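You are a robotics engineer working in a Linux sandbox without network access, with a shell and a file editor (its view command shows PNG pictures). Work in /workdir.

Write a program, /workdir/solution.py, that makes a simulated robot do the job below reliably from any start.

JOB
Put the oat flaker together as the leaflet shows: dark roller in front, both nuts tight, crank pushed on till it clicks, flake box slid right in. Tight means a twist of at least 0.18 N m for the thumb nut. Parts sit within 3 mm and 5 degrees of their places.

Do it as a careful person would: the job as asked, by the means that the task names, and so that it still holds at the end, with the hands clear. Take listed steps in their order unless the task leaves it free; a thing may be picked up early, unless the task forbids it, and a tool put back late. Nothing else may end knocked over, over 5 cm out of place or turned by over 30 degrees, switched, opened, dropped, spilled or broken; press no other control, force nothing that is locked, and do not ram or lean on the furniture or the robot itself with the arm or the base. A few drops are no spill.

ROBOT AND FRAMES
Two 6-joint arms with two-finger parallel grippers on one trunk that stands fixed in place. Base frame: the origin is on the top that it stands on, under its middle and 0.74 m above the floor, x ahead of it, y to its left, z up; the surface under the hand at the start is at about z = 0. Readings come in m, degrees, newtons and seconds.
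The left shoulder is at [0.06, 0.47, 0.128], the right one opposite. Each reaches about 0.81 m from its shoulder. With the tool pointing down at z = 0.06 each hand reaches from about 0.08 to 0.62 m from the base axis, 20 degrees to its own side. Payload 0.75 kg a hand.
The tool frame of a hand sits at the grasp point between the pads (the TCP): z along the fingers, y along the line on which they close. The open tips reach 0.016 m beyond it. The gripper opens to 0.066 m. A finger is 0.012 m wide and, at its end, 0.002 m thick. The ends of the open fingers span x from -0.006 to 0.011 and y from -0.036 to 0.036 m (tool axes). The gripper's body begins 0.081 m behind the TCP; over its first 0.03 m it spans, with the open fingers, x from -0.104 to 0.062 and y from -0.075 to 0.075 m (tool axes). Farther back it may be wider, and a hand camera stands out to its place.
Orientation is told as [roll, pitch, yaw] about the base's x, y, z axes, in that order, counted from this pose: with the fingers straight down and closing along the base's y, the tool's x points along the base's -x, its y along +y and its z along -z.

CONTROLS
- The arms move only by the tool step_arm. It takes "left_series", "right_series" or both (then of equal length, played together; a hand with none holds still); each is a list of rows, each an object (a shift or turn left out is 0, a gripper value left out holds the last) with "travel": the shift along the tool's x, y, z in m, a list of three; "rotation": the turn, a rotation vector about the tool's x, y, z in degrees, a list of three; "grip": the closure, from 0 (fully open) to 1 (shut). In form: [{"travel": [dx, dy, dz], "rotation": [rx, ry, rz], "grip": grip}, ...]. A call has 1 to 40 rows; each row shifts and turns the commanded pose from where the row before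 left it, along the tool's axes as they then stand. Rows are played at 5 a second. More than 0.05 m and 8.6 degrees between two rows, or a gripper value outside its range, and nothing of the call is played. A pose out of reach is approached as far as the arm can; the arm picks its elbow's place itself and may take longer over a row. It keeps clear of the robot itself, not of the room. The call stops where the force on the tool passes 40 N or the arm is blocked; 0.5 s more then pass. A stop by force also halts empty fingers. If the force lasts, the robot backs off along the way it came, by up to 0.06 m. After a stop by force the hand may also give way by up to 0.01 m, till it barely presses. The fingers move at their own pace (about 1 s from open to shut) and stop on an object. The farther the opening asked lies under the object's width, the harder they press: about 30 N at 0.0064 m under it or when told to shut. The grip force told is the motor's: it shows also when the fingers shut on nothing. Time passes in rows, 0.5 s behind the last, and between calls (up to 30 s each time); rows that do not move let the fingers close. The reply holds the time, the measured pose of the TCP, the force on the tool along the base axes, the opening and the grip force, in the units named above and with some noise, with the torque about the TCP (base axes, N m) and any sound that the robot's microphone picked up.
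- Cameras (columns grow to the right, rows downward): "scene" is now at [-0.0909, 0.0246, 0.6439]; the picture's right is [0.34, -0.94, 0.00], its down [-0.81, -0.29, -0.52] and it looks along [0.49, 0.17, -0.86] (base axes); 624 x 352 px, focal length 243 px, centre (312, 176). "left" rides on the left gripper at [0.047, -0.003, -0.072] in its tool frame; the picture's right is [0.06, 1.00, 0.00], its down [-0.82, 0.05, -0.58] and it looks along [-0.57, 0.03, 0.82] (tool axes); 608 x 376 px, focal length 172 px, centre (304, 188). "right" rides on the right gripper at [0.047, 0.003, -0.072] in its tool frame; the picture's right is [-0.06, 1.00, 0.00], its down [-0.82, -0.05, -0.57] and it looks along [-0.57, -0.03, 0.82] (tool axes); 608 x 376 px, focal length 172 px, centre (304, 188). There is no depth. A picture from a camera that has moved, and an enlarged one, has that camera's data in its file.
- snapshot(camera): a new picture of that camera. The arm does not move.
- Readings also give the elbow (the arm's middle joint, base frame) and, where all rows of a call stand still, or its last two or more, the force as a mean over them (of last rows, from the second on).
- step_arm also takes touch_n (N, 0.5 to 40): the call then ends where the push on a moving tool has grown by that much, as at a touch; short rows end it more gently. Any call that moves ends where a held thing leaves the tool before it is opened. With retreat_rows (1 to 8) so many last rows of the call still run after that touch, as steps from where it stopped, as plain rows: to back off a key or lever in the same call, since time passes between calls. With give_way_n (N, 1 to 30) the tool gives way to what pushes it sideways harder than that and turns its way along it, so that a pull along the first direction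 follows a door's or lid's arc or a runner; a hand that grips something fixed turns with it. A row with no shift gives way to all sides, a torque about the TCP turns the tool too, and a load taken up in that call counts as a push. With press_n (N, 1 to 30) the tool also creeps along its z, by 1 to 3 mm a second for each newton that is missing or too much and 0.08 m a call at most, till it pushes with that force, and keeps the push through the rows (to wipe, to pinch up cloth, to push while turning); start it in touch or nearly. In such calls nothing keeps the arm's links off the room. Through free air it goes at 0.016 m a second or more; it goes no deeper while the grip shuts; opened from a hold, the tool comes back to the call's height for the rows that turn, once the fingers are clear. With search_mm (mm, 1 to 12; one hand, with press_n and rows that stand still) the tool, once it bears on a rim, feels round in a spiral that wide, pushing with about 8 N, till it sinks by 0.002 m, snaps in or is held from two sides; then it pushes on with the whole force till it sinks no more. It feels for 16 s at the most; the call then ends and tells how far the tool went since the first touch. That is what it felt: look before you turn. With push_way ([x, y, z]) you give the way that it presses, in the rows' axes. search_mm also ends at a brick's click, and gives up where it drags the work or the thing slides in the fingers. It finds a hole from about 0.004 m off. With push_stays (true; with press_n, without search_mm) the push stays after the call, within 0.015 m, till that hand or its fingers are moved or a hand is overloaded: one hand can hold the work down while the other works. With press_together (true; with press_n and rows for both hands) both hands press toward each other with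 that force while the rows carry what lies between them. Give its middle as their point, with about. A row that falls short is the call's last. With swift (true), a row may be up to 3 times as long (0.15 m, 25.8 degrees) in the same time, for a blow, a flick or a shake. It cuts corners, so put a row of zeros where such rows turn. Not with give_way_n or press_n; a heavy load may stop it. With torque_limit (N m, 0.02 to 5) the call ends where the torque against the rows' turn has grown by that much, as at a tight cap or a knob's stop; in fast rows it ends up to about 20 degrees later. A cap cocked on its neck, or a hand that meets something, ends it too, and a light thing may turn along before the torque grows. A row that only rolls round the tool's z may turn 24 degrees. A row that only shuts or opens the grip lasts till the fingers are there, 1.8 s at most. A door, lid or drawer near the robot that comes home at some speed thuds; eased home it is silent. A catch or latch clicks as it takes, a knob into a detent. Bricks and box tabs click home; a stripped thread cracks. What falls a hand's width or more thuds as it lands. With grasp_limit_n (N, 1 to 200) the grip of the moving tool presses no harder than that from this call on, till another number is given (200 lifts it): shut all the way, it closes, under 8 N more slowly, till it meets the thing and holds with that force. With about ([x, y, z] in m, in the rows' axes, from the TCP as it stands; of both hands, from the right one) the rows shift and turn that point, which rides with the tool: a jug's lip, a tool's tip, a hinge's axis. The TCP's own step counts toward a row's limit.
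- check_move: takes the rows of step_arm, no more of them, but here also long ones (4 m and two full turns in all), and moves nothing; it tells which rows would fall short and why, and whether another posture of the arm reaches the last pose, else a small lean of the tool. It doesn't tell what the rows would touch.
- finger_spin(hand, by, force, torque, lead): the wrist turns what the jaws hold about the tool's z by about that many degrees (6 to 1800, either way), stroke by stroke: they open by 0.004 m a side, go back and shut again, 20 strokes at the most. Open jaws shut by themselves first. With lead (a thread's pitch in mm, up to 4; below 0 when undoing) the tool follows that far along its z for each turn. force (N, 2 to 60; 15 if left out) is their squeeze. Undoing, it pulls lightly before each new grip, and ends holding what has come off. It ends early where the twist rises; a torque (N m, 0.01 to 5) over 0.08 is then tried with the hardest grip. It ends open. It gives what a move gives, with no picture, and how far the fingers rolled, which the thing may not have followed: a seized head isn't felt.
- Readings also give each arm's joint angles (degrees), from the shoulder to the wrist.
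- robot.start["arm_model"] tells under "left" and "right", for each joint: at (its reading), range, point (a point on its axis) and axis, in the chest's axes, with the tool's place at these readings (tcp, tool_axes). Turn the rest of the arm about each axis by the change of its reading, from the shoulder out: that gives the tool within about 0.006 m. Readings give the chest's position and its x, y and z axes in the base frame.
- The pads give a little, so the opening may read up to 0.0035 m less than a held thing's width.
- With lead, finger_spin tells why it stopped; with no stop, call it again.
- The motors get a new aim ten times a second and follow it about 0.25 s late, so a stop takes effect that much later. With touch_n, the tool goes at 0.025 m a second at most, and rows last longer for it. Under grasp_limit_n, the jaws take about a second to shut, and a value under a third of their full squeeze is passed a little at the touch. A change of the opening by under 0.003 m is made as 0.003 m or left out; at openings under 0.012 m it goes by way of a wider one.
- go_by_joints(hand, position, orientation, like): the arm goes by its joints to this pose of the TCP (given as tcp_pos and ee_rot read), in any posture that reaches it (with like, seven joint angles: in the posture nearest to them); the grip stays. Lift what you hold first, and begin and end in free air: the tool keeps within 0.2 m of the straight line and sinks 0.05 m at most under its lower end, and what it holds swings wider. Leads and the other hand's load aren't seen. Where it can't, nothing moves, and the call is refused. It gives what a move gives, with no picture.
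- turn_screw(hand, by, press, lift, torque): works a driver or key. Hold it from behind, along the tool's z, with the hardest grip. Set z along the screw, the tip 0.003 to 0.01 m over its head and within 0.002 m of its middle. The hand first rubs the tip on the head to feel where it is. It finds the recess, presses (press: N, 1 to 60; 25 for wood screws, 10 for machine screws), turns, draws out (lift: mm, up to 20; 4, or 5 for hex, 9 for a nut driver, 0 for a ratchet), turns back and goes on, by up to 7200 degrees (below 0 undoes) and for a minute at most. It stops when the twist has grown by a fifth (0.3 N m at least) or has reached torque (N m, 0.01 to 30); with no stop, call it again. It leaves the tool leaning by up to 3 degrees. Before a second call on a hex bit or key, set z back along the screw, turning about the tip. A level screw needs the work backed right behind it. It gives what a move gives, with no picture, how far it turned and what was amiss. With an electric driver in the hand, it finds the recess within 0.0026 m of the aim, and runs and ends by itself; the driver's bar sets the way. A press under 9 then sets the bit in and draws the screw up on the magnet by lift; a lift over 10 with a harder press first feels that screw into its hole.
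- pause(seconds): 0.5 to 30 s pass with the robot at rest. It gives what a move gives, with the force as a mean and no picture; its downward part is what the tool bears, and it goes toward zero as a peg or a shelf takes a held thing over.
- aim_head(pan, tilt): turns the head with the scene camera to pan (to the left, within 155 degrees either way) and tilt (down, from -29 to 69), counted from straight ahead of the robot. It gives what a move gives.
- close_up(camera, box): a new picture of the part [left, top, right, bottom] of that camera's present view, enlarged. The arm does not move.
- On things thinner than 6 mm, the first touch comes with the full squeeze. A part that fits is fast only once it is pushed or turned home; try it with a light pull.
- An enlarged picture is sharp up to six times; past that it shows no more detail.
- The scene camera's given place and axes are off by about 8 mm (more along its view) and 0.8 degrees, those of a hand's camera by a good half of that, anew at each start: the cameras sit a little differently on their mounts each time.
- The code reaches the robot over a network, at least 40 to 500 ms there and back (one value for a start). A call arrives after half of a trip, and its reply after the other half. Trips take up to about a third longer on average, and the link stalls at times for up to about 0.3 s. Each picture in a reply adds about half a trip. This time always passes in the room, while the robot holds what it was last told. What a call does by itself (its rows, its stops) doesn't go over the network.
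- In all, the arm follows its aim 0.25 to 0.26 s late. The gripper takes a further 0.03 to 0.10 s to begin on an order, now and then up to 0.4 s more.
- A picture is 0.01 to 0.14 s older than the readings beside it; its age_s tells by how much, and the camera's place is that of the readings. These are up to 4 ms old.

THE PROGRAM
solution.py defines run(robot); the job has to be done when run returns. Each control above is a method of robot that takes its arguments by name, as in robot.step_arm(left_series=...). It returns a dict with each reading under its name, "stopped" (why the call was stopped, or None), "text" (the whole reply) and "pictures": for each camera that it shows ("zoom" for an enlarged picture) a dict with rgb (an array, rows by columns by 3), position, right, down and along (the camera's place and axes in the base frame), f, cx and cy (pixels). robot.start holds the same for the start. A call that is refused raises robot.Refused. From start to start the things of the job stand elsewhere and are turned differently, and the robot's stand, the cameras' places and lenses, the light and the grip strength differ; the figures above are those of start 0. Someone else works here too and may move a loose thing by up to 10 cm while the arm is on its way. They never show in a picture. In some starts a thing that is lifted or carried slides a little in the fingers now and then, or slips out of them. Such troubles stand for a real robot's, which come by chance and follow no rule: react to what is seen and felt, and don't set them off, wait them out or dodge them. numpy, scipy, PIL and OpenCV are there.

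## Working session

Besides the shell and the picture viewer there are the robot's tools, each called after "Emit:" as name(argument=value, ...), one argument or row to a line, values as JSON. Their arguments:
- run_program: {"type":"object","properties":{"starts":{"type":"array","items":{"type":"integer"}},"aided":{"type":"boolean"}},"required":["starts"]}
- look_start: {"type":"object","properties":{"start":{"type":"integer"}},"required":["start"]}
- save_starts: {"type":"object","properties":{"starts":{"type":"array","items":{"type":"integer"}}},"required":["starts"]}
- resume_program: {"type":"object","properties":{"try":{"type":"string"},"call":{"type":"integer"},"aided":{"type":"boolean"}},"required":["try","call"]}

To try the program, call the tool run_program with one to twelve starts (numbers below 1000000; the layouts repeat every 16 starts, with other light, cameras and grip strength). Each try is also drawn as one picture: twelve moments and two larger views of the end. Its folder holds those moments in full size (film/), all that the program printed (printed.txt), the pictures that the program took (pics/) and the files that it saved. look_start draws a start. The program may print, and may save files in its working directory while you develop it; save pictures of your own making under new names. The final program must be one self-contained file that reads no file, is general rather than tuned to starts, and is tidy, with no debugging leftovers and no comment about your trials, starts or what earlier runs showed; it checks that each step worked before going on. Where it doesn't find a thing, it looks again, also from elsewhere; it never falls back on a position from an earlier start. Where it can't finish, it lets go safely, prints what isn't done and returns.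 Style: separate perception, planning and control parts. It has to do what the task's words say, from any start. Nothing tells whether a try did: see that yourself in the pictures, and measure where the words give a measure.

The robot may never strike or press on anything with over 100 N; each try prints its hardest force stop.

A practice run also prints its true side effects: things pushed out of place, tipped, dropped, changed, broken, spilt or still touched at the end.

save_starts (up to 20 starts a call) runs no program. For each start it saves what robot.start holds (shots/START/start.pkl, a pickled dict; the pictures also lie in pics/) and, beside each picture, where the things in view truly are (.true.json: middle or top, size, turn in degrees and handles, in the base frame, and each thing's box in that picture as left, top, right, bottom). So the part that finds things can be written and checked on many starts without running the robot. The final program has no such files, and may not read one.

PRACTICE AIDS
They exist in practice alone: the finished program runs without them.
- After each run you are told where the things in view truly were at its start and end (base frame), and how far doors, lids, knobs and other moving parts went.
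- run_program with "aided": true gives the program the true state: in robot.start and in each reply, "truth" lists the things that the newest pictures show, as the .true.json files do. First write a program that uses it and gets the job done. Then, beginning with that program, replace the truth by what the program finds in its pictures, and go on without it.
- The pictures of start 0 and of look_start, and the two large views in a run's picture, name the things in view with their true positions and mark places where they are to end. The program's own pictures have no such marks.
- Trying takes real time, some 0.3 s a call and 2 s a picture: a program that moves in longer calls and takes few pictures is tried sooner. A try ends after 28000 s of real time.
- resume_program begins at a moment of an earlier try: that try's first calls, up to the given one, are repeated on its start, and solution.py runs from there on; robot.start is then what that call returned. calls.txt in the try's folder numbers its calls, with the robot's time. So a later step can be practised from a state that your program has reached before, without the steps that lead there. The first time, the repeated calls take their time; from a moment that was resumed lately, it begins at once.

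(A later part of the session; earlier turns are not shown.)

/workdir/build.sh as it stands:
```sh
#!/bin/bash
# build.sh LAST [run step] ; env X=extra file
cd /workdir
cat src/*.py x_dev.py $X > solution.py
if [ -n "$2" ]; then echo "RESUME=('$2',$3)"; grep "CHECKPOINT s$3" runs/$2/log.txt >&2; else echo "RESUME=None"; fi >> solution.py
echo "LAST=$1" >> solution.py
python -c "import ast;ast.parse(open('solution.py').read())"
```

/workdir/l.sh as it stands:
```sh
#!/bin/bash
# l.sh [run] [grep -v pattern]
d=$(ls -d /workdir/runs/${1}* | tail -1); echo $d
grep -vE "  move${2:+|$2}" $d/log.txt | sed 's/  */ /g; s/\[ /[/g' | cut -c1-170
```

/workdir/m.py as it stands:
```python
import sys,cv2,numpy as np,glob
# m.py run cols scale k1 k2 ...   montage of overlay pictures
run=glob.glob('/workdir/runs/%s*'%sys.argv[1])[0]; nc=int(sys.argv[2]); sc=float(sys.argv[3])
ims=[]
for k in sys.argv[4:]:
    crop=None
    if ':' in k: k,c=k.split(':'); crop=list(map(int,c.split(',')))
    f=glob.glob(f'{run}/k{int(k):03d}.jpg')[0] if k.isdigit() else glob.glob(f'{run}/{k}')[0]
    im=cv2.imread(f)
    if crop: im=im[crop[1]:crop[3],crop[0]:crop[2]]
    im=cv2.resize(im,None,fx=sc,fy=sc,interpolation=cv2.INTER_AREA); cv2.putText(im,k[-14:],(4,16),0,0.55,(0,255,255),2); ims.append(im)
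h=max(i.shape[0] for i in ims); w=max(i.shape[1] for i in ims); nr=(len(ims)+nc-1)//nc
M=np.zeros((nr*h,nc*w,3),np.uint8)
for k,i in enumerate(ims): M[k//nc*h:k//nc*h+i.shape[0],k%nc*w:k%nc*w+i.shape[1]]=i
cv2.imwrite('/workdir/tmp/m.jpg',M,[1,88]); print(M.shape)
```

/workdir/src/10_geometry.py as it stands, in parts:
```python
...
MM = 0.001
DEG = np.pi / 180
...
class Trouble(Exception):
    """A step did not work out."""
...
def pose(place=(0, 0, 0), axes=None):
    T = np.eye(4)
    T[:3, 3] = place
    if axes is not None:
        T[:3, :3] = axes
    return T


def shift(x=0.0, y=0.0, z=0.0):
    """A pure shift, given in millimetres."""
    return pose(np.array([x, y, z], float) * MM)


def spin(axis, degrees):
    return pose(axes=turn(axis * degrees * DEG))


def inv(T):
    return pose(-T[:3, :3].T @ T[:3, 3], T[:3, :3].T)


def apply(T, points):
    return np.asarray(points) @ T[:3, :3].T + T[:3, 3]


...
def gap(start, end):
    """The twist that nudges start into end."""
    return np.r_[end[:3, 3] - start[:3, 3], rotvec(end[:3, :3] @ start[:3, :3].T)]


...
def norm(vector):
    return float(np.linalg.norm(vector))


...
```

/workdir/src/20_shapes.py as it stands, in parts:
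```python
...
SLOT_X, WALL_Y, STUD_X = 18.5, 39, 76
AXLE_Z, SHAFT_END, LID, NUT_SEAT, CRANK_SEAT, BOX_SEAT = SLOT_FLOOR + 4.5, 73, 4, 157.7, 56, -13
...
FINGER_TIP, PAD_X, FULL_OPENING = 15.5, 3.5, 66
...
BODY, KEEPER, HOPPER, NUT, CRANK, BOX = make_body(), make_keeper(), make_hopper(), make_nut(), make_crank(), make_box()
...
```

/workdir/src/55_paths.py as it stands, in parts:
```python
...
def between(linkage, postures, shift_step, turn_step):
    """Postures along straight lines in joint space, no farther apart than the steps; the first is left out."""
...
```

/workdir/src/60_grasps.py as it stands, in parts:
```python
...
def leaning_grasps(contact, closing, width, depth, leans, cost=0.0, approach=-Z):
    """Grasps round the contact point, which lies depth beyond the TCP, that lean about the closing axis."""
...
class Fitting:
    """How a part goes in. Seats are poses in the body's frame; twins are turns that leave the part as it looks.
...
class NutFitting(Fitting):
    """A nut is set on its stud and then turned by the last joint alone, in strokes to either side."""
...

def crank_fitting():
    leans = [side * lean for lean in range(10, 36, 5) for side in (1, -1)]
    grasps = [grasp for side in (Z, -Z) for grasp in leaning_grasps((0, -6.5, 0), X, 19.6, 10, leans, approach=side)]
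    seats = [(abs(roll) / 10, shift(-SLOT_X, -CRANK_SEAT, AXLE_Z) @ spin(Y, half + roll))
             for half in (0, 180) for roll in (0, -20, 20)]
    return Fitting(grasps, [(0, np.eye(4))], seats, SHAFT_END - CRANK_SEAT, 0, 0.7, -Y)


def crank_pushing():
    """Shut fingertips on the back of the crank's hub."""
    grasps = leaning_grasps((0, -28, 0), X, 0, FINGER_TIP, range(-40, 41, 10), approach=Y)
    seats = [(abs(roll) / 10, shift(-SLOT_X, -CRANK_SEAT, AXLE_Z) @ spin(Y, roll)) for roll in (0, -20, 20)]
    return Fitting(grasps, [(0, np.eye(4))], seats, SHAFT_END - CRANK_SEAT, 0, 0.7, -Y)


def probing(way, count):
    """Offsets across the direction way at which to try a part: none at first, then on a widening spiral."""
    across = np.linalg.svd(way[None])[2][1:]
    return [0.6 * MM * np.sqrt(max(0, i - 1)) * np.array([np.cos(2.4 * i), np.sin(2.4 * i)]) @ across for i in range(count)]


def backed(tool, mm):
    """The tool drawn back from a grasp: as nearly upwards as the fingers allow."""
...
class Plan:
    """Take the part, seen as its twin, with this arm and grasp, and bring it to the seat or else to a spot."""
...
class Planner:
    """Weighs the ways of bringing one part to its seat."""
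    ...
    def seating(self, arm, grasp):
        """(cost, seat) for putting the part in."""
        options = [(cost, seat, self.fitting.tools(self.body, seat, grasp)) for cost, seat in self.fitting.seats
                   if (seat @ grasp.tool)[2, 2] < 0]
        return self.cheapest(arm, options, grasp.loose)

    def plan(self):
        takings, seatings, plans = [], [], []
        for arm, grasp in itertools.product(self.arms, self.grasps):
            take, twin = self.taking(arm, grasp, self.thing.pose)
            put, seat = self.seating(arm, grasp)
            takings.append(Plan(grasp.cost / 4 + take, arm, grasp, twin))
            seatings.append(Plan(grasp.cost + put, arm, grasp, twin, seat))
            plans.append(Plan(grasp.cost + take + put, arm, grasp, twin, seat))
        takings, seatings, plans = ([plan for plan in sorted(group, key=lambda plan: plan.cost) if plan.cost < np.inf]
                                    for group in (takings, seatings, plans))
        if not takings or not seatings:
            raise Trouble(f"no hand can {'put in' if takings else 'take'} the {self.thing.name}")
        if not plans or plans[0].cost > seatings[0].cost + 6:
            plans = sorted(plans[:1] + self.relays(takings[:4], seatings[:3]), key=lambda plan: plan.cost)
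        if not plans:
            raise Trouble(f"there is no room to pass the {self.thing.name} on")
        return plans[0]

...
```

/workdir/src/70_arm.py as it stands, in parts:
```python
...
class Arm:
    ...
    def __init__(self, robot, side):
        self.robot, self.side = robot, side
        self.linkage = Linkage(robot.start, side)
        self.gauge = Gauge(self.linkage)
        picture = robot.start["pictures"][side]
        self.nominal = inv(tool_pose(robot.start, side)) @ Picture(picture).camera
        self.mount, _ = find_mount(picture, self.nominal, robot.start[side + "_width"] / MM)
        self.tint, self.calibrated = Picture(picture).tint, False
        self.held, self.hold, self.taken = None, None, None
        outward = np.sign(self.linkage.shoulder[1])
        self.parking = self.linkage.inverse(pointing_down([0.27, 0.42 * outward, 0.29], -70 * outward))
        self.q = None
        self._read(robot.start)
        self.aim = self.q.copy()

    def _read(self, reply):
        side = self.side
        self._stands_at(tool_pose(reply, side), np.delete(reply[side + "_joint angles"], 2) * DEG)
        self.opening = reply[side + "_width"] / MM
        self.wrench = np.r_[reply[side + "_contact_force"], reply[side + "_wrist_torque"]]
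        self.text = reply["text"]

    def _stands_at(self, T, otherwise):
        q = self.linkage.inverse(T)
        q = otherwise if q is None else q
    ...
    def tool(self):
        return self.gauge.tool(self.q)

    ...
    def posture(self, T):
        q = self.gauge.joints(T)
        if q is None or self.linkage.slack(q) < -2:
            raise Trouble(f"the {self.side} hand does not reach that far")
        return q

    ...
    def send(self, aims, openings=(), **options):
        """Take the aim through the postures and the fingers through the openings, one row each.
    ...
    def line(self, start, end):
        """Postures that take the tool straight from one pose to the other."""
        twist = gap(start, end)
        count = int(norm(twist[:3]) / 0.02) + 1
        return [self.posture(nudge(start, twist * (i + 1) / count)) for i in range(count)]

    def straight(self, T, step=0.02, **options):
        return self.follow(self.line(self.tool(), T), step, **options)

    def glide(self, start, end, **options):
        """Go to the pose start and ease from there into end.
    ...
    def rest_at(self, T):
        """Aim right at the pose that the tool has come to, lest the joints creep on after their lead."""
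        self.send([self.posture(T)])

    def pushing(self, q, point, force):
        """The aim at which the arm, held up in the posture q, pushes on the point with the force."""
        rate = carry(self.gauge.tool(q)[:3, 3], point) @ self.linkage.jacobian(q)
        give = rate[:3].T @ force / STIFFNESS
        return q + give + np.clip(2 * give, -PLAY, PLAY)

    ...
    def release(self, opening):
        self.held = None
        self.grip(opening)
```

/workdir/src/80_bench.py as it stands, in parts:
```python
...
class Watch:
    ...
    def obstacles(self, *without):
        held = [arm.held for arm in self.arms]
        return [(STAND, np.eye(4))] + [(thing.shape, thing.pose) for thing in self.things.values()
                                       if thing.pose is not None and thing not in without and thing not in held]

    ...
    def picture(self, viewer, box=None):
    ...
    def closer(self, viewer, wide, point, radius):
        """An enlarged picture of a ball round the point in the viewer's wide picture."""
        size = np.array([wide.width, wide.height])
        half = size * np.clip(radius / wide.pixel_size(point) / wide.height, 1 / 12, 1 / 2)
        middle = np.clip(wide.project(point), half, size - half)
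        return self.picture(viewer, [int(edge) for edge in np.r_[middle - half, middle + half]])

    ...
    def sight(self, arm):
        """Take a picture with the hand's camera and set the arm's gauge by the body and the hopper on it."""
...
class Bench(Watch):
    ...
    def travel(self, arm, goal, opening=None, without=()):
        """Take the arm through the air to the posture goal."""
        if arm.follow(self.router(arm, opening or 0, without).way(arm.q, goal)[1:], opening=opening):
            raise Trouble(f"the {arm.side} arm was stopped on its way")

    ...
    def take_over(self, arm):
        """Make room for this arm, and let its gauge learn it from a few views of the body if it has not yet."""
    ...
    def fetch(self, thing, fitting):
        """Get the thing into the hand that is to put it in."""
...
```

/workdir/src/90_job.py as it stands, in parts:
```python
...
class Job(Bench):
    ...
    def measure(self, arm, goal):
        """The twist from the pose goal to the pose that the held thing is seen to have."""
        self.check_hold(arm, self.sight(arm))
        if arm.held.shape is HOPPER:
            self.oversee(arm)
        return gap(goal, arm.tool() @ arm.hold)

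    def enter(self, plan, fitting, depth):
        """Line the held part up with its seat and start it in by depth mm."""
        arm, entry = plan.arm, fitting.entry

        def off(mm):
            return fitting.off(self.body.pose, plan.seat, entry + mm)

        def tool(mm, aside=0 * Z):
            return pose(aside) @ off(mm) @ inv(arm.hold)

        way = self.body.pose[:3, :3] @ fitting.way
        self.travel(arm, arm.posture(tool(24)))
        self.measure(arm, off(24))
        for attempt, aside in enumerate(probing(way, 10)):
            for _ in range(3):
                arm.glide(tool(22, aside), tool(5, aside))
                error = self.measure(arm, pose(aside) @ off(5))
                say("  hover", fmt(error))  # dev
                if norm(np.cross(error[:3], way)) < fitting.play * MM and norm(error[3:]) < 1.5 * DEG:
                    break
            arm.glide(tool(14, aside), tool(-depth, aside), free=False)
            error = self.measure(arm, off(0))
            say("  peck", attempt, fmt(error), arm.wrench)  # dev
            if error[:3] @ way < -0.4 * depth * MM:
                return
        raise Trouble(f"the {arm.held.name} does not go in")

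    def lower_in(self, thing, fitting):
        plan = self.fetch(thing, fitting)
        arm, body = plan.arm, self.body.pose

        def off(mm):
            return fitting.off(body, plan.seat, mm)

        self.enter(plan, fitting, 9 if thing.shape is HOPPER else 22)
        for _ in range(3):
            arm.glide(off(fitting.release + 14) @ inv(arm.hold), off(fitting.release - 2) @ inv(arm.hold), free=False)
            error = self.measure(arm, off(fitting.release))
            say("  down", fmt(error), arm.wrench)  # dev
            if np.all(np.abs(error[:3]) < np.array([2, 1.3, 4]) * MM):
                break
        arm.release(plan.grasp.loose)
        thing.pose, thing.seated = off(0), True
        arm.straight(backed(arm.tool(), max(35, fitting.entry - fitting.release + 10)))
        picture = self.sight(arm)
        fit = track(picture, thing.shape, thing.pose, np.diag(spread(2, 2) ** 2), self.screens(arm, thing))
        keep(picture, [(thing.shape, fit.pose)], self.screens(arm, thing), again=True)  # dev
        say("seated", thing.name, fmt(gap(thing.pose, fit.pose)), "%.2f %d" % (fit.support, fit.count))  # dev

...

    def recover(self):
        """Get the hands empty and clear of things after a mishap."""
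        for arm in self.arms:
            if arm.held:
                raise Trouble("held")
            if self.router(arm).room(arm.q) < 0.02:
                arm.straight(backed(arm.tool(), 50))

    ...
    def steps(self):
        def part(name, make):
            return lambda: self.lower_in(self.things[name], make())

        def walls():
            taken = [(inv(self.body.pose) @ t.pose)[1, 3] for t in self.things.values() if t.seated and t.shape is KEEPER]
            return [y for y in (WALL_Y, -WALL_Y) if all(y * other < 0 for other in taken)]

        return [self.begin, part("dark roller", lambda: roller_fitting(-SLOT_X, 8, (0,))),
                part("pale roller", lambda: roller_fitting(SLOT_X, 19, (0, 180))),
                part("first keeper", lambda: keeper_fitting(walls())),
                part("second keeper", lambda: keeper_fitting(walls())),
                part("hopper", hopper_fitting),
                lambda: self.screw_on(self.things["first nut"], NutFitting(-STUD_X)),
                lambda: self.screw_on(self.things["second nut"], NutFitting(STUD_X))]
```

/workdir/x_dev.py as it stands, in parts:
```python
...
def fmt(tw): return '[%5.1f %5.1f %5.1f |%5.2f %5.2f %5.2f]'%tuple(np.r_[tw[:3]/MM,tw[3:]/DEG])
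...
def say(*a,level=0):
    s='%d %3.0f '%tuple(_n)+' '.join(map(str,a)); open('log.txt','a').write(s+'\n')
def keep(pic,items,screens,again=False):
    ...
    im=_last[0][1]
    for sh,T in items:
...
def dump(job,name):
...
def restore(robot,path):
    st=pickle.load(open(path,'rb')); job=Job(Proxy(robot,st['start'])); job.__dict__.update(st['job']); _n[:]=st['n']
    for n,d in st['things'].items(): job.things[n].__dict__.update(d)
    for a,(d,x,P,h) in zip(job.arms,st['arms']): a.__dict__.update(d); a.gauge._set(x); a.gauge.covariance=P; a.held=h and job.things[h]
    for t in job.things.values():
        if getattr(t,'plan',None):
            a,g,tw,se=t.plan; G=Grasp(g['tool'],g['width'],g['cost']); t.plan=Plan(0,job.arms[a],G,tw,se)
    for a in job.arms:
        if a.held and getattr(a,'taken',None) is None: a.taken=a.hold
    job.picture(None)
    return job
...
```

View /workdir/tmp/m.jpg

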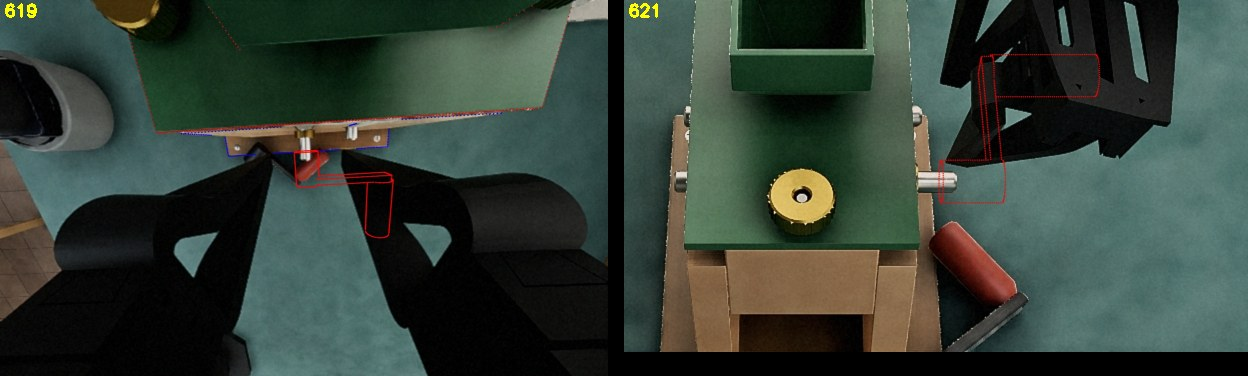

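```bash
cd /workdir; cat > x_c4.py <<'E'
def extra(job):
    thing=job.things['crank']; fitting=crank_fitting(); roller=job.things['dark roller']
    plan=thing.plan; arm=plan.arm; body=job.body.pose
    off=lambda mm: fitting.off(body,plan.seat,fitting.entry+mm)
    def rep(tag): say(tag,fmt(gap(off(0),arm.tool()@arm.hold)),arm.wrench,(arm.aim-arm.q)/DEG)
    def zoom():
        z=job.closer(arm,arm.picture(),off(-8)[:3,3],0.025); keep(z,[],[])
    for F in (4,8,12):
        way=(arm.tool()[:3,:3].T@body[:3,1]).tolist()
        r=job.robot.step_arm(right_series=[{}]*15,press_n=F,push_way=way,give_way_n=2); arm._read(r); arm.aim=arm.q.copy()
        rep('press %d'%F); job.measure(arm,off(0)); rep('seen'); zoom()
    say(list(r.keys()))
E
X=x_c4.py ./build.sh 7 032_start4 41
```

```text
606 935 CHECKPOINT s41 call 606
```

Emit:
resume_program(
  try="032_start4",
  call=606,
)

```text
start 4: the program ran to its end; ended at 949 s after 13 calls; force stops 0; side effects: of crank is still touched; picture: runs/035_start4/film.png
truly, at the start (base frame, m): dark drive roller middle [0.196, 0.213, 0.026], turned 149.0 degrees; pale roller middle [0.266, 0.181, 0.026], turned 149.0 degrees; bearing keeper middle [0.436, 0.141, 0.024], turned 146.0 degrees; bearing keeper middle [0.441, 0.252, 0.024], turned -124.0 degrees; hopper middle [0.483, -0.176, 0.028], turned 34.0 degrees; flake box middle [0.245, 0.432, 0.022], turned 158.0 degrees; thumb nut middle [0.221, -0.276, 0.007], turned -100.0 degrees; thumb nut middle [0.327, -0.26, 0.007], turned 83.0 degrees; crank middle [0.272, -0.161, 0.01], turned -22.0 degrees; roller rest middle [0.232, 0.201, 0.006], turned -121.0 degrees
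truly, at the end (base frame, m): dark drive roller middle [0.302, -0.006, 0.098], turned -180.0 degrees; pale roller middle [0.339, -0.001, 0.098], turned -180.0 degrees; bearing keeper middle [0.321, 0.04, 0.128], turned 90.0 degrees; bearing keeper middle [0.32, -0.04, 0.128], turned 89.0 degrees; hopper middle [0.32, 0.0, 0.18], turned -90.0 degrees; flake box middle [0.245, 0.432, 0.022], turned 158.0 degrees; thumb nut middle [0.244, 0.0, 0.164], turned -114.0 degrees; thumb nut middle [0.396, 0.0, 0.164], turned -31.0 degrees; crank middle [0.334, -0.093, 0.098], turned 0.0 degrees; roller rest middle [0.232, 0.201, 0.006], turned -121.0 degrees
```

```bash
cd /workdir; grep -v "sight\|  move" runs/035_start4/log.txt | cut -c1-420; ls runs/035*/k*.jpg
```

```text
608 940 press 4 [  0.7  12.7  -2.9 | 0.20  0.17  0.31] [-2.8  -4.3  -2.5   0.11 -0.05 -0.03] [0. 0. 0. 0. 0. 0.]
609 940   hold crank [ -0.0  -0.0   0.4 | 0.03 -0.13 -0.06] 0.94 [  0.4  -0.2   0.4 | 0.30 -2.04 -1.15] 0.95 78 w 19.0
609 940 seen [  1.0  13.5  -2.5 |-0.40 -0.01  0.17] [-2.8  -4.3  -2.5   0.11 -0.05 -0.03] [-0.1  -0.09  0.17  0.23  0.03 -0.22]
612 944 press 8 [  1.2  18.2  -3.7 |-1.37  0.30  0.45] [ -5.9  -15.8    0.     0.06   0.01   0.06] [0. 0. 0. 0. 0. 0.]
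613 944   hold crank [ -0.7  -0.0   0.8 | 0.01  0.71  0.11] 0.98 [ -1.0  -0.1   1.0 | 0.05  2.05  0.01] 1.00 53 w 19.0
613 944 seen [  1.3  18.2  -4.1 |-0.60  0.22  0.21] [ -5.9  -15.8    0.     0.06   0.01   0.06] [-0.07  0.03 -0.02  0.2   0.04 -0.2 ]
616 948 press 12 [  1.2  18.3  -4.2 |-0.75  0.25  0.14] [ -5.4  -15.9    1.8    0.06   0.04   0.05] [0. 0. 0. 0. 0. 0.]
617 948   hold crank [ -0.7  -0.0   0.8 | 0.00  0.80  0.10] 0.96 [ -1.0  -0.1   0.8 |-0.09  2.44  0.01] 0.96 53 w 19.0
617 948 seen [  1.4  18.3  -4.2 |-0.68  0.11  0.13] [ -5.4  -15.9    1.8    0.06   0.04   0.05] [-0.03  0.03 -0.05  0.13  0.12 -0.08]
619 948 ['stopped', 'text', 'time_s', 'left_tcp_pos', 'left_ee_rot', 'left_contact_force', 'left_mean force', 'left_wrist_torque', 'left_width', 'left_finger_force', 'left_joint angles', 'left_elbow', 'right_tcp_pos', 'right_ee_rot', 'right_contact_force', 'right_mean force', 'right_wrist_torque', 'right_width', 'right_finger_force', 'right_joint angles', 'right_elbow', "right joints allow a turn about the tool's z o
runs/035_start4/k609.jpg
runs/035_start4/k611.jpg
runs/035_start4/k613.jpg
runs/035_start4/k615.jpg
runs/035_start4/k617.jpg
runs/035_start4/k619.jpg
```

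```bash
cd /workdir; python m.py 035 3 0.4 611 615 619; tail -1 runs/035_start4/log.txt | cut -c400-900
```

```text
(301, 1458, 3)
 about the tool's z of", 'chest position', 'chest axes', 'head pan, tilt', 'pictures']
```

View /workdir/tmp/m.jpg

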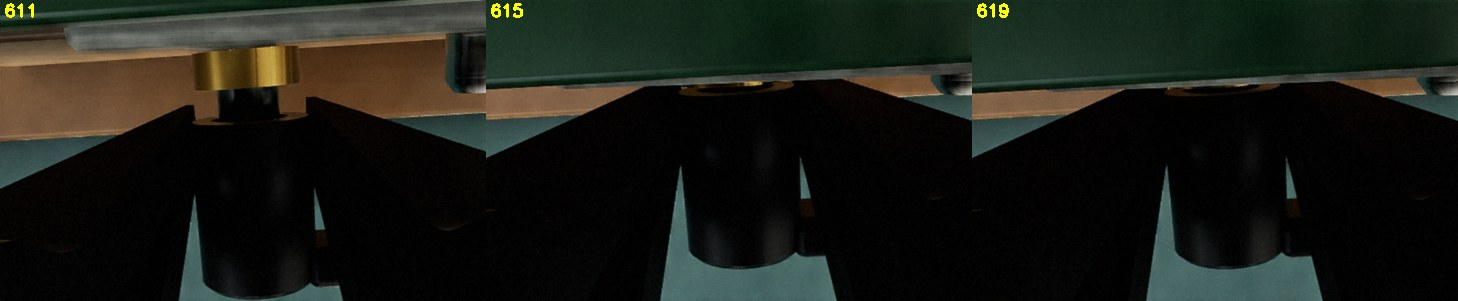

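```bash
cd /workdir; cat > x_c5.py <<'E'
def extra(job):
    thing=job.things['crank']; fitting=crank_fitting(); roller=job.things['dark roller']
    plan=thing.plan; arm=plan.arm; body=job.body.pose
    off=lambda mm: fitting.off(body,plan.seat,fitting.entry+mm)
    def press(F,n=15,**k):
        way=(arm.tool()[:3,:3].T@body[:3,1]).tolist()
        r=job.robot.step_arm(right_series=[{}]*n,press_n=F,push_way=way,**k); arm._read(r); arm.aim=arm.q.copy()
    for F in (4,8):
        press(F,give_way_n=2); say('press',F,fmt(gap(off(0),arm.tool()@arm.hold)),arm.wrench)
    arm.rest_at(arm.tool()); arm.release(plan.grasp.wide); thing.pose=off(-18); thing.seated=True
    arm.straight(pose(-0.02*body[:3,1]+0.04*Z)@arm.tool())
    pic=job.sight(arm); z=job.closer(arm,pic,thing.pose[:3,3],0.03); keep(z,[],[])
    thing.pose=body@shift(-SLOT_X,-54.5,AXLE_Z)@spin(Y,90)
    T=body@shift(-SLOT_X,-54.5,AXLE_Z)@crank_pushing().grasps[1].tool
    back=lambda mm: pose(-mm*MM*body[:3,1])@T
    job.travel(arm,arm.posture(back(35)),0); pic=job.sight(arm)
    arm.glide(back(25),back(4)); pic=job.sight(arm); keep(pic,[(CRANK,thing.pose)],[],again=True); z=job.closer(arm,pic,thing.pose[:3,3],0.03); keep(z,[(CRANK,thing.pose)],[])
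    say('before',fmt(gap(T,arm.tool())))
    dump(job,'s43')
    for F in (4,8,12,16,20,25,30):
        press(F,10); say('push',F,fmt(gap(T,arm.tool())),arm.wrench)
    pic=job.sight(arm); z=job.closer(arm,pic,thing.pose[:3,3],0.03); keep(z,[(CRANK,thing.pose)],[])
E
X=x_c5.py ./build.sh 7 032_start4 41
```

```text
606 935 CHECKPOINT s41 call 606
```

Emit:
resume_program(
  try="032_start4",
  call=606,
)

```text
start 4: the program ran to its end; ended at 972 s after 22 calls; force stops 0; side effects: of crank is still touched; picture: runs/036_start4/film.png
truly, at the start (base frame, m): dark drive roller middle [0.196, 0.213, 0.026], turned 149.0 degrees; pale roller middle [0.266, 0.181, 0.026], turned 149.0 degrees; bearing keeper middle [0.436, 0.141, 0.024], turned 146.0 degrees; bearing keeper middle [0.441, 0.252, 0.024], turned -124.0 degrees; hopper middle [0.483, -0.176, 0.028], turned 34.0 degrees; flake box middle [0.245, 0.432, 0.022], turned 158.0 degrees; thumb nut middle [0.221, -0.276, 0.007], turned -100.0 degrees; thumb nut middle [0.327, -0.26, 0.007], turned 83.0 degrees; crank middle [0.272, -0.161, 0.01], turned -22.0 degrees; roller rest middle [0.232, 0.201, 0.006], turned -121.0 degrees
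truly, at the end (base frame, m): dark drive roller middle [0.302, -0.006, 0.098], turned -180.0 degrees; pale roller middle [0.339, -0.001, 0.098], turned -180.0 degrees; bearing keeper middle [0.321, 0.04, 0.128], turned 90.0 degrees; bearing keeper middle [0.32, -0.04, 0.128], turned 89.0 degrees; hopper middle [0.32, 0.0, 0.18], turned -90.0 degrees; flake box middle [0.245, 0.432, 0.022], turned 158.0 degrees; thumb nut middle [0.244, 0.0, 0.164], turned -114.0 degrees; thumb nut middle [0.396, 0.0, 0.164], turned -31.0 degrees; crank middle [0.303, -0.092, 0.067], turned 3.0 degrees; roller rest middle [0.232, 0.201, 0.006], turned -121.0 degrees
```

```bash
cd /workdir; grep -v "  move" runs/036_start4/log.txt | sed 's/  */ /g' | cut -c1-300; ls runs/036*/k*.jpg
```

```text
608 940 press 4 [ 0.8 12.9 -2.6 | 0.20 0.17 0.31] [-3.2 -5.1 -3.8 0.12 -0.04 -0.01]
609 943 press 8 [ 1.0 18.0 -4.1 |-0.81 0.32 0.45] [ -4.3 -13.6 1.5 0.05 0.09 0.06]
613 947 sight body [ 0.0 -0.1 -0.3 | 0.06 0.05 0.01] 0.98 239 
613 947 sight hopper [ 0.1 -0.0 -0.6 |-0.04 -0.00 0.04] 0.81 293 
616 950 sight body [ -0.5 -0.2 0.1 | 0.01 0.11 0.14] 0.94 422 
616 950 sight hopper [ 0.0 0.0 0.0 | 0.00 0.00 0.00] 0.00 0 BAD
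618 953 sight body [ 0.1 -0.2 0.1 | 0.11 0.06 0.04] 0.99 347 
618 953 sight hopper [ 0.0 -0.0 -0.1 | 0.01 -0.03 0.01] 1.00 8 BAD
619 953 before [ -1.5 -4.6 -3.0 |-0.27 0.25 -0.18]
619 953 CHECKPOINT s43 call 619
620 956 push 4 [ 0.4 -3.8 -4.6 |-0.52 0.44 -0.44] [-1.7 -5.5 1.2 0.01 -0.05 -0.04]
621 958 push 8 [ 1.9 -3.4 -5.2 |-0.73 0.46 -0.74] [ -2.5 -11.5 0.7 0.04 0.05 -0.03]
622 961 push 12 [ 3.9 -3.2 -7.4 |-1.04 0.39 -1.11] [ -1.8 -16.3 0.4 0.05 0.04 0.07]
623 964 push 16 [ 4.7 -3.2 -7.3 |-1.04 0.34 -1.10] [ -1.9 -18.5 0.7 0.1 0.08 0.07]
624 966 !! step_arm heard: snap
624 966 push 20 [ 7.7 -2.5 -9.9 |-1.54 0.46 -1.71] [ -1.5 -23.3 -0.1 0.02 0.05 0.02]
625 969 push 25 [ 10.9 0.3 -10.6 |-1.54 0.47 -2.21] [ -2.6 -30.2 1.5 0.12 0.06 0.08]
626 972 push 30 [ 12.5 2.6 -11.7 |-1.86 0.35 -2.37] [ -3.4 -34.5 0.9 0.24 0.1 0.15]
627 972 sight body [ 0.1 -0.1 -0.0 | 0.03 0.08 0.06] 0.94 302 
627 972 sight hopper [ 0.0 0.0 0.0 | 0.00 0.00 0.00] 0.00 0 BAD
runs/036_start4/k613.jpg
runs/036_start4/k614.jpg
runs/036_start4/k616.jpg
runs/036_start4/k618.jpg
runs/036_start4/k619.jpg
runs/036_start4/k627.jpg
runs/036_start4/k628.jpg
```

```bash
cd /workdir; python m.py 036 2 0.45 614 618 619 628
```

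```text
(676, 1094, 3)
```

View /workdir/tmp/m.jpg

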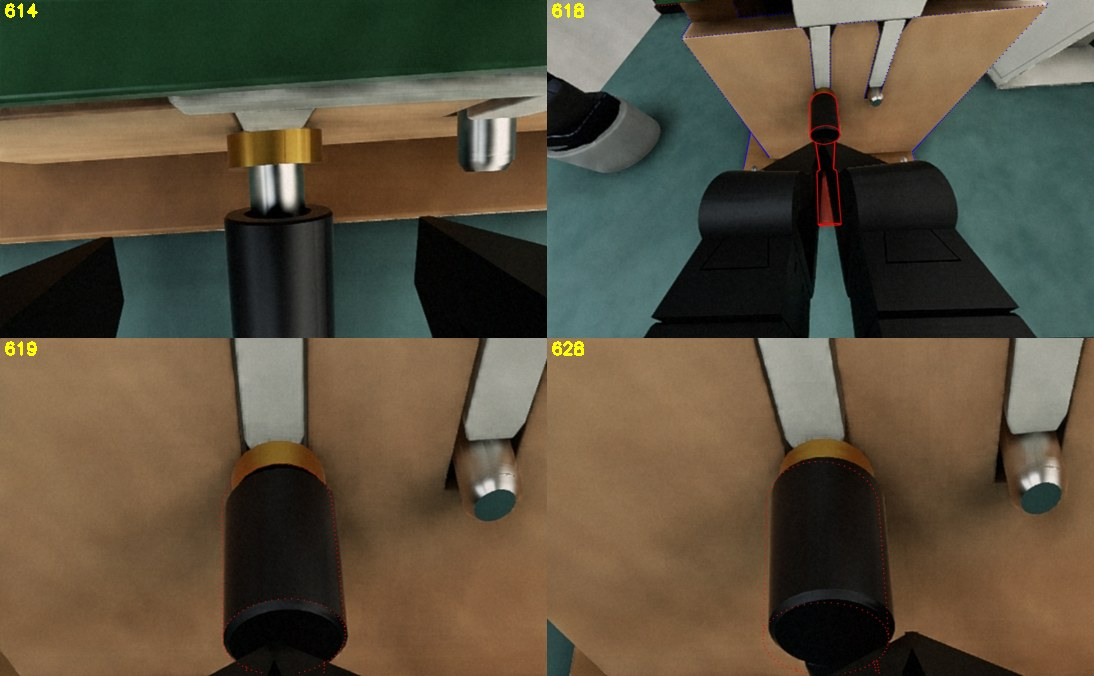

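```bash
cd /workdir; cat > x_c6.py <<'E'
def extra(job):
    thing=job.things['crank']; fitting=crank_fitting(); roller=job.things['dark roller']
    plan=thing.plan; arm=plan.arm; body=job.body.pose
    off=lambda mm: fitting.off(body,plan.seat,fitting.entry+mm)
    def press(F,n=15,**k):
        way=(arm.tool()[:3,:3].T@body[:3,1]).tolist()
        r=job.robot.step_arm(right_series=[{}]*n,press_n=F,push_way=way,**k); arm._read(r); arm.aim=arm.q.copy()
    w=job.picture(None)
    def look(tag):
        say(tag,fmt(gap(off(0),arm.tool()@arm.hold)),arm.wrench,arm.opening)
        z=job.closer(None,w,off(-10)[:3,3]-0.02*Z,0.05); keep(z,[],[])
    for F in (4,8):
        press(F,give_way_n=2)
    look('pressed'); dump(job,'s44')
    arm.rest_at(arm.tool()); look('rest')
    arm.release(plan.grasp.loose); look('rel')
    for i in range(2): job.robot.pause(seconds=1.0); look('wait')
    arm.straight(pose(0.03*Z)@arm.tool()); look('up')
E
sed -i 's/43:7}/43:7,44:7,45:7}/' x_dev.py; X=x_c6.py ./build.sh 7 032_start4 41
```

```text
606 935 CHECKPOINT s41 call 606
```

Emit:
resume_program(
  try="032_start4",
  call=606,
)

```text
start 4: the program ran to its end; ended at 951 s after 15 calls; force stops 0; side effects: none; picture: runs/037_start4/film.png
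truly, at the start (base frame, m): dark drive roller middle [0.196, 0.213, 0.026], turned 149.0 degrees; pale roller middle [0.266, 0.181, 0.026], turned 149.0 degrees; bearing keeper middle [0.436, 0.141, 0.024], turned 146.0 degrees; bearing keeper middle [0.441, 0.252, 0.024], turned -124.0 degrees; hopper middle [0.483, -0.176, 0.028], turned 34.0 degrees; flake box middle [0.245, 0.432, 0.022], turned 158.0 degrees; thumb nut middle [0.221, -0.276, 0.007], turned -100.0 degrees; thumb nut middle [0.327, -0.26, 0.007], turned 83.0 degrees; crank middle [0.272, -0.161, 0.01], turned -22.0 degrees; roller rest middle [0.232, 0.201, 0.006], turned -121.0 degrees
truly, at the end (base frame, m): dark drive roller middle [0.301, -0.007, 0.098], turned -180.0 degrees; pale roller middle [0.339, -0.001, 0.098], turned -180.0 degrees; bearing keeper middle [0.321, 0.04, 0.128], turned 90.0 degrees; hopper middle [0.32, 0.0, 0.18], turned -90.0 degrees; flake box middle [0.245, 0.432, 0.022], turned 158.0 degrees; thumb nut middle [0.244, 0.0, 0.164], turned -114.0 degrees; thumb nut middle [0.396, 0.0, 0.164], turned -31.0 degrees; crank middle [0.304, -0.096, 0.062], turned 70.0 degrees; roller rest middle [0.232, 0.201, 0.006], turned -121.0 degrees
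```

```bash
cd /workdir; grep -v "  move" runs/037_start4/log.txt | sed 's/  */ /g' | cut -c1-300; python m.py 037 3 0.6 $(ls runs/037*/k*.jpg | sed 's/.*k\([0-9]*\).jpg/\1:300,50,950,600/')
```

```text
610 943 pressed [ 1.0 18.0 -4.1 |-0.91 0.33 0.56] [ -5.8 -15.5 -0.1 0.14 0.03 0.08] 19.0
611 943 CHECKPOINT s44 call 611
612 944 rest [ 1.0 18.0 -4.1 |-0.91 0.32 0.55] [ -5.8 -14.8 0.2 0.1 0.03 0.05] 19.0
614 946 rel [ -1.2 22.1 -2.7 |-0.53 0.22 0.32] [-4.6 -8.4 -0.1 0.03 0.05 0.05] 28.400000000000002
616 947 wait [ -1.2 22.1 -2.7 |-0.53 0.22 0.32] [-4.6 -8.4 -0.1 0.03 0.05 0.05] 28.400000000000002
618 949 wait [ -1.2 22.1 -2.7 |-0.53 0.22 0.32] [-4.6 -8.4 -0.1 0.03 0.05 0.05] 28.400000000000002
620 950 up [ 1.5 21.9 18.7 |-1.31 0.57 -0.21] [ 0.3 -3. -5.3 0.07 -0.14 0.03] 28.099999999999998
(660, 1170, 3)
```

View /workdir/tmp/m.jpg

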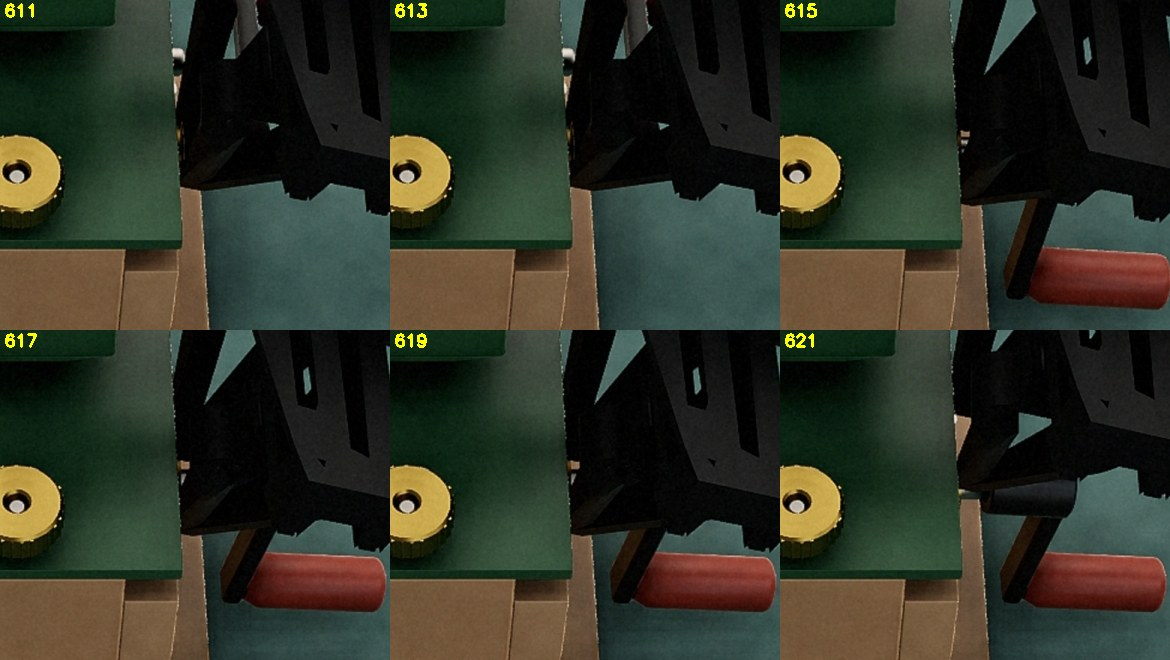

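```bash
cd /workdir; python - <<'E'
p='src/60_grasps.py'; s=open(p).read()
old=s[s.index("def crank_fitting"):s.index("def probing")]
new='''def crank_fitting():
    """The hand's camera sees best how the hub is tilted from behind it."""
    leans = range(-35, 36, 5)
    grasps = [grasp for side in (Z, -Z) for grasp in leaning_grasps((0, -6.5, 0), X, 19.6, 10, leans, approach=side)]
    for grasp in grasps:
        grasp.cost += 8 * (grasp.tool[1, 0] > 0)
    seats = [(abs(roll) / 10, shift(-SLOT_X, -CRANK_SEAT, AXLE_Z) @ spin(Y, half + roll))
             for half in (0, 180) for roll in (0, -20, 20)]
    return Fitting(grasps, [(0, np.eye(4))], seats, SHAFT_END - CRANK_SEAT, 0, 0.7, -Y)


def crank_pushing():
    """Shut fingertips on the back of the crank's hub."""
    grasps = leaning_grasps((0, -28, 0), X, 0, FINGER_TIP, range(-40, 41, 10), approach=Y)
    for grasp in grasps:
        grasp.tool = grasp.tool @ shift(x=-4.5 * np.sign(grasp.tool[1, 0]))
        grasp.cost = abs(grasp.tool[2, 2] + 0.45) * 5 + (grasp.tool[2, 0] < 0)
    seats = [(abs(roll) / 10, shift(-SLOT_X, -CRANK_SEAT, AXLE_Z) @ spin(Y, roll)) for roll in (0, -20, 20)]
    return Fitting(grasps, [(0, np.eye(4))], seats, SHAFT_END - CRANK_SEAT, -3, 0.7, -Y)


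'''
s=s.replace(old,new)
s=s.replace('''    def plan(self):
''','''    def pushing(self):
        """The plan for a hand that only pushes the part."""
        plans = []
        for arm, grasp in itertools.product(self.arms, self.fitting.grasps):
            cost, seat = self.seating(arm, grasp)
            plans.append(Plan(grasp.cost + cost, arm, grasp, None, seat))
        best = min(plans, key=lambda plan: plan.cost)
        if best.cost == np.inf:
            raise Trouble(f"no hand can push the {self.thing.name}")
        return best

    def plan(self):
''')
open(p,'w').write(s)

p='src/70_arm.py'; s=open(p).read()
s=s.replace('''        self.text = reply["text"]
''','''        self.text = reply["text"]
        self.clicked |= any(line.startswith("heard") and ("snap" in line or "click" in line) for line in self.text.split("\\n"))
''')
s=s.replace("        self.q = None\n","        self.q, self.clicked = None, False\n")
s=s.replace('''    def pushing(self, q''','''    def press(self, way, force):
        """Creep along the way till the push reaches the force. A touch then tells the aim where the arm stands."""
        series, along = self.side + "_series", self.tool()[:3, :3].T @ way
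        self._read(self.robot.step_arm(**{series: [{}] * 20}, press_n=force, push_way=along.tolist(), give_way_n=2))
        say("   pressed", self.wrench)  # dev
        self._read(self.robot.step_arm(**{series: [{"travel": (2 * MM * along).tolist()}] * 6}, touch_n=1))
        say("   touched", self.wrench)  # dev
        self.aim = self.q.copy()

    def pushing(self, q''')
open(p,'w').write(s)

p='src/90_job.py'; s=open(p).read()
old=s[s.index("    def enter(self"):s.index("    def lower_in")]
new='''    def enter(self, plan, fitting, depth):
        """Line the held part up with its seat and start it in by depth mm."""
        arm, entry = plan.arm, fitting.entry

        def off(mm):
            return fitting.off(self.body.pose, plan.seat, entry + mm)

        def tool(mm, aside=0 * Z):
            return pose(aside) @ off(mm) @ inv(arm.hold)

        way = self.body.pose[:3, :3] @ fitting.way
        self.travel(arm, arm.posture(tool(24)))
        self.measure(arm, off(24))
        for attempt, aside in enumerate(probing(way, 10)):
            for _ in range(3):
                arm.glide(tool(22, aside), tool(5, aside))
                error = self.measure(arm, pose(aside) @ off(5))
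                say("  hover", fmt(error))  # dev
                if norm(np.cross(error[:3], way)) < fitting.play * MM and norm(error[3:]) < 1.5 * DEG:
                    break
            if arm.held.shape is CRANK:
                arm.press(-way, 6)
            else:
                arm.glide(tool(14, aside), tool(-depth, aside), free=False)
            error = self.measure(arm, off(0))
            say("  peck", attempt, fmt(error), arm.wrench)  # dev
            if error[:3] @ way < -(0.8 if arm.held.shape is CRANK else 0.4) * depth * MM:
                return
        raise Trouble(f"the {arm.held.name} does not go in")

'''
s=s.replace(old,new)
s=s.replace('''    def recover(self):''','''    def put_crank_on(self, thing):
        fitting = crank_fitting()
        if not thing.seated:
            plan = self.fetch(thing, fitting)
            plan.arm.clicked = False
            self.enter(plan, fitting, 19)
            plan.arm.release(plan.grasp.loose)
            self.robot.pause(seconds=1.5)
            thing.pose, thing.seated = self.body.pose @ shift(-SLOT_X, -CRANK_SEAT, AXLE_Z) @ spin(Y, 90), True
            plan.arm.straight(pose(self.body.pose[:3, :3] @ [0, -0.008, 0.045]) @ plan.arm.tool())
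            dump(self, "s45")  # dev
        if not any(arm.clicked for arm in self.arms):
            self.snap_on(thing, crank_pushing())

    def snap_on(self, thing, fitting):
        """Push the crank with shut fingertips, harder and harder, till it clicks."""
        plan = Planner(self.arms, thing, fitting, self.body.pose, self.obstacles(thing)).pushing()
        arm, way = plan.arm, self.body.pose[:3, 1]

        def tool(mm):
            return fitting.off(self.body.pose, plan.seat, mm) @ plan.grasp.tool

        self.take_over(arm)
        self.travel(arm, arm.posture(tool(35)), 0)
        self.sight(arm)
        hub = apply(self.body.pose @ plan.seat, [0, -0.028, 0])
        for _ in range(3):
            arm.glide(tool(28), tool(12))
            picture = self.sight(arm)
            error = arm.error(tool(12), hub)
            say("  at hub", fmt(error))  # dev
            if norm(np.cross(error[:3], way)) < 1.5 * MM:
                break
        keep(picture, [(CRANK, thing.pose)], [], again=True)  # dev
        arm.glide(tool(20), tool(-1), free=False)
        for force in range(3, 31, 3):
            aim = arm.pushing(arm.posture(tool(-1)), hub, force * way)
            arm.send(between(arm.linkage, [arm.aim, aim], 0.004, DEG) + [aim] * 2)
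            error = arm.error(tool(0), hub)
            say("  push", force, fmt(error), arm.wrench)  # dev
            if arm.clicked or norm(np.cross(error[:3], way)) > 9 * MM:
                break
        keep(self.closer(arm, arm.picture(), hub, 0.03), [], [])  # dev
        arm.send(between(arm.linkage, [arm.aim, arm.posture(tool(0))], 0.006, DEG))
        arm.straight(tool(35))
        if not arm.clicked:
            raise Trouble("the crank has not clicked")

    def recover(self):''')
s=s.replace('''NutFitting(STUD_X))]''','''NutFitting(STUD_X)),
                lambda: self.put_crank_on(self.things["crank"])]''')
open(p,'w').write(s)
s=open('x_dev.py').read()
s=s.replace("    for a in job.arms:\n","    for a in job.arms:\n        a.clicked=getattr(a,'clicked',False)\n")
open('x_dev.py','w').write(s)
E
./build.sh 8 029_start4 7
```

```text
585 912 CHECKPOINT s7 call 585
```

Emit:
resume_program(
  try="029_start4",
  call=585,
)

```text
start 4: the program ran to its end; ended at 1001 s after 58 calls; force stops 0; side effects: none; picture: runs/038_start4/film.png
truly, at the start (base frame, m): dark drive roller middle [0.196, 0.213, 0.026], turned 149.0 degrees; pale roller middle [0.266, 0.181, 0.026], turned 149.0 degrees; bearing keeper middle [0.436, 0.141, 0.024], turned 146.0 degrees; bearing keeper middle [0.441, 0.252, 0.024], turned -124.0 degrees; hopper middle [0.483, -0.176, 0.028], turned 34.0 degrees; flake box middle [0.245, 0.432, 0.022], turned 158.0 degrees; thumb nut middle [0.221, -0.276, 0.007], turned -100.0 degrees; thumb nut middle [0.327, -0.26, 0.007], turned 83.0 degrees; crank middle [0.272, -0.161, 0.01], turned -22.0 degrees; roller rest middle [0.232, 0.201, 0.006], turned -121.0 degrees
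truly, at the end (base frame, m): dark drive roller middle [0.301, -0.006, 0.098], turned -180.0 degrees; pale roller middle [0.339, -0.001, 0.098], turned -180.0 degrees; bearing keeper middle [0.321, 0.04, 0.128], turned 90.0 degrees; bearing keeper middle [0.32, -0.04, 0.128], turned 89.0 degrees; hopper middle [0.32, 0.0, 0.18], turned -90.0 degrees; flake box middle [0.245, 0.432, 0.022], turned 158.0 degrees; thumb nut middle [0.244, 0.0, 0.164], turned -114.0 degrees; thumb nut middle [0.396, 0.0, 0.164], turned -31.0 degrees; crank middle [0.301, -0.092, 0.067], turned 178.0 degrees; roller rest middle [0.232, 0.201, 0.006], turned -121.0 degrees
```

```bash
cd /workdir; ./l.sh 038 'sight hopper'
```

```text
/workdir/runs/038_start4
587 912 PLAN crank right 11.0 (374 -336 10 0°)
589 919 spot crank [1.4 0.8 0.5 | 0.02 -0.05 -0.11] 0.75 0.98 164
591 922 spot crank [0.3 -0.4 -0.8 |-0.02 0.03 -0.40] 0.74 0.98 188
593 924 spot crank [-0.8 -0.0 -0.6 | 0.01 -0.06 1.37] 0.42 0.92 173
593 924 at grasp [-1.6 -0.4 0.0 | 0.12 0.13 1.29]
595 927 spot crank [-0.1 -0.3 -0.4 | 0.02 -0.07 -0.13] 0.50 0.93 169
595 927 at grasp [0.3 0.0 -1.4 |-0.06 -0.16 -0.04]
596 929 closed 19.0 of 19.6
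598 930 hold crank [-0.2 -0.1 0.1 |-0.14 -0.21 0.29] 0.96 [-0.1 -0.1 0.4 |-0.64 -1.56 0.80] 1.00 68 w 19.0
600 933 sight body [0.0 0.0 0.0 | 0.00 0.00 0.00] 0.00 0 BAD
600 933 hold crank [-1.0 -0.2 0.8 | 0.01 -0.42 0.06] 0.94 [-0.2 -0.2 0.3 |-0.41 -0.70 0.13] 0.99 88 w 19.0
601 936 put down [1.6 0.4 -2.7 | 0.18 -0.07 0.01] [-0.9 0.2 3.5 -0.1 -0.03 -0.04]
604 938 spot crank [0.4 0.7 0.7 | 0.01 -0.01 0.02] 0.83 0.98 167
604 938 PLAN crank right 3.3 direct
606 946 spot crank [-0.7 0.0 -0.7 | 0.27 -0.13 -0.20] 0.82 0.93 392
608 949 spot crank [0.5 0.0 -0.1 | 0.11 -0.21 -0.25] 0.79 0.88 397
610 951 spot crank [-0.5 -0.0 0.0 |-0.72 -0.20 -0.52] 0.71 0.88 400
610 951 at grasp [-1.3 0.6 0.9 |-0.43 -0.52 -0.51]
612 954 spot crank [0.3 0.3 -0.4 |-0.40 -0.12 -0.25] 0.69 0.86 400
612 954 at grasp [0.2 1.1 0.3 |-0.66 -0.37 -0.12]
613 956 closed 19.0 of 19.6
615 957 hold crank [-0.1 -0.6 -0.6 | 0.70 0.14 0.29] 0.83 [-0.1 -0.7 -0.6 | 0.74 0.04 0.36] 0.83 378 w 19.0
617 960 sight body [-0.0 -1.1 -0.1 | 0.01 -0.03 0.27] 0.95 144 
617 960 hold crank [-0.1 -0.7 -0.6 | 0.57 0.39 0.47] 0.84 [-0.0 -0.7 -0.8 | 0.59 0.15 0.54] 0.83 378 w 19.0
619 963 sight body [-0.1 0.0 0.1 |-0.04 0.05 -0.04] 0.95 269 
619 963 hold crank [-0.2 -0.4 -0.3 | 0.42 0.47 0.02] 0.86 [-0.2 -0.6 -0.3 | 0.84 0.37 0.35] 0.86 374 w 19.0
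619 963 hover [-0.9 -0.7 -1.1 |-0.23 -0.23 0.40]
621 966 sight body [0.2 -0.2 -0.0 |-0.06 0.03 0.01] 0.96 261 
621 966 hold crank [-0.2 -0.3 -0.3 | 0.51 0.37 -0.06] 0.86 [-0.3 -0.6 -0.2 | 0.86 0.37 0.37] 0.86 373 w 19.0
621 966 hover [0.3 -0.3 -0.1 | 0.03 0.26 0.26]
622 971 pressed [-6.6 -11.3 2.6 -0.03 0.02 -0.01]
623 972 !! step_arm stopped in row 2 (right hand): the force on the tool changed by as much as was asked; the commanded pose now lies on the row's line, as far along as t
623 972 touched [-0.4 -0.2 6.2 -0.29 0.11 0.08]
624 972 sight body [0.1 0.3 -0.2 |-0.04 0.06 0.02] 0.96 251 
624 972 hold crank [-0.2 -0.4 -0.5 | 0.25 0.62 0.06] 0.89 [-0.4 -0.6 -0.2 | 0.58 0.70 0.32] 0.90 366 w 19.0
624 972 peck 0 [1.0 19.4 -1.4 |-0.90 0.87 0.40] [-0.4 -0.2 6.2 -0.29 0.11 0.08]
627 977 CHECKPOINT s45 call 627
629 984 sight body [-0.7 -0.2 -0.3 |-0.10 0.17 0.17] 0.91 385 
631 986 sight body [0.0 -0.0 0.1 | 0.10 -0.00 0.05] 0.96 334 
631 986 at hub [2.6 0.9 0.9 |-0.07 -0.03 -0.03]
633 989 sight body [0.1 0.0 0.2 | 0.09 -0.02 0.00] 0.97 339 
633 989 at hub [-0.1 -0.0 0.7 | 0.04 -0.07 -0.09]
635 993 push 3 [-0.4 -0.0 -1.5 | 0.13 0.00 0.13] [-2.8 -8.5 -1.5 -0.1 -0.07 -0.06]
636 994 push 6 [-0.8 -0.6 -2.2 | 0.04 0.17 0.09] [-2.5 -15.2 -0.8 -0.02 0.04 -0.04]
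637 996 push 9 [-1.6 -0.7 -3.1 |-0.05 0.23 0.07] [0.4 -18.7 -1.1 -0.07 -0.01 -0.03]
638 997 push 12 [-1.5 -1.1 -3.4 |-0.05 0.28 0.16] [0.6 -19.3 -0.8 0. -0.01 0. ]
639 998 !! step_arm heard: snap
639 998 push 15 [-1.3 -1.4 -3.7 |-0.24 0.35 0.05] [0.7 -27.7 0.2 0.01 0. 0.07]
643 1001 CHECKPOINT s8 call 643
```

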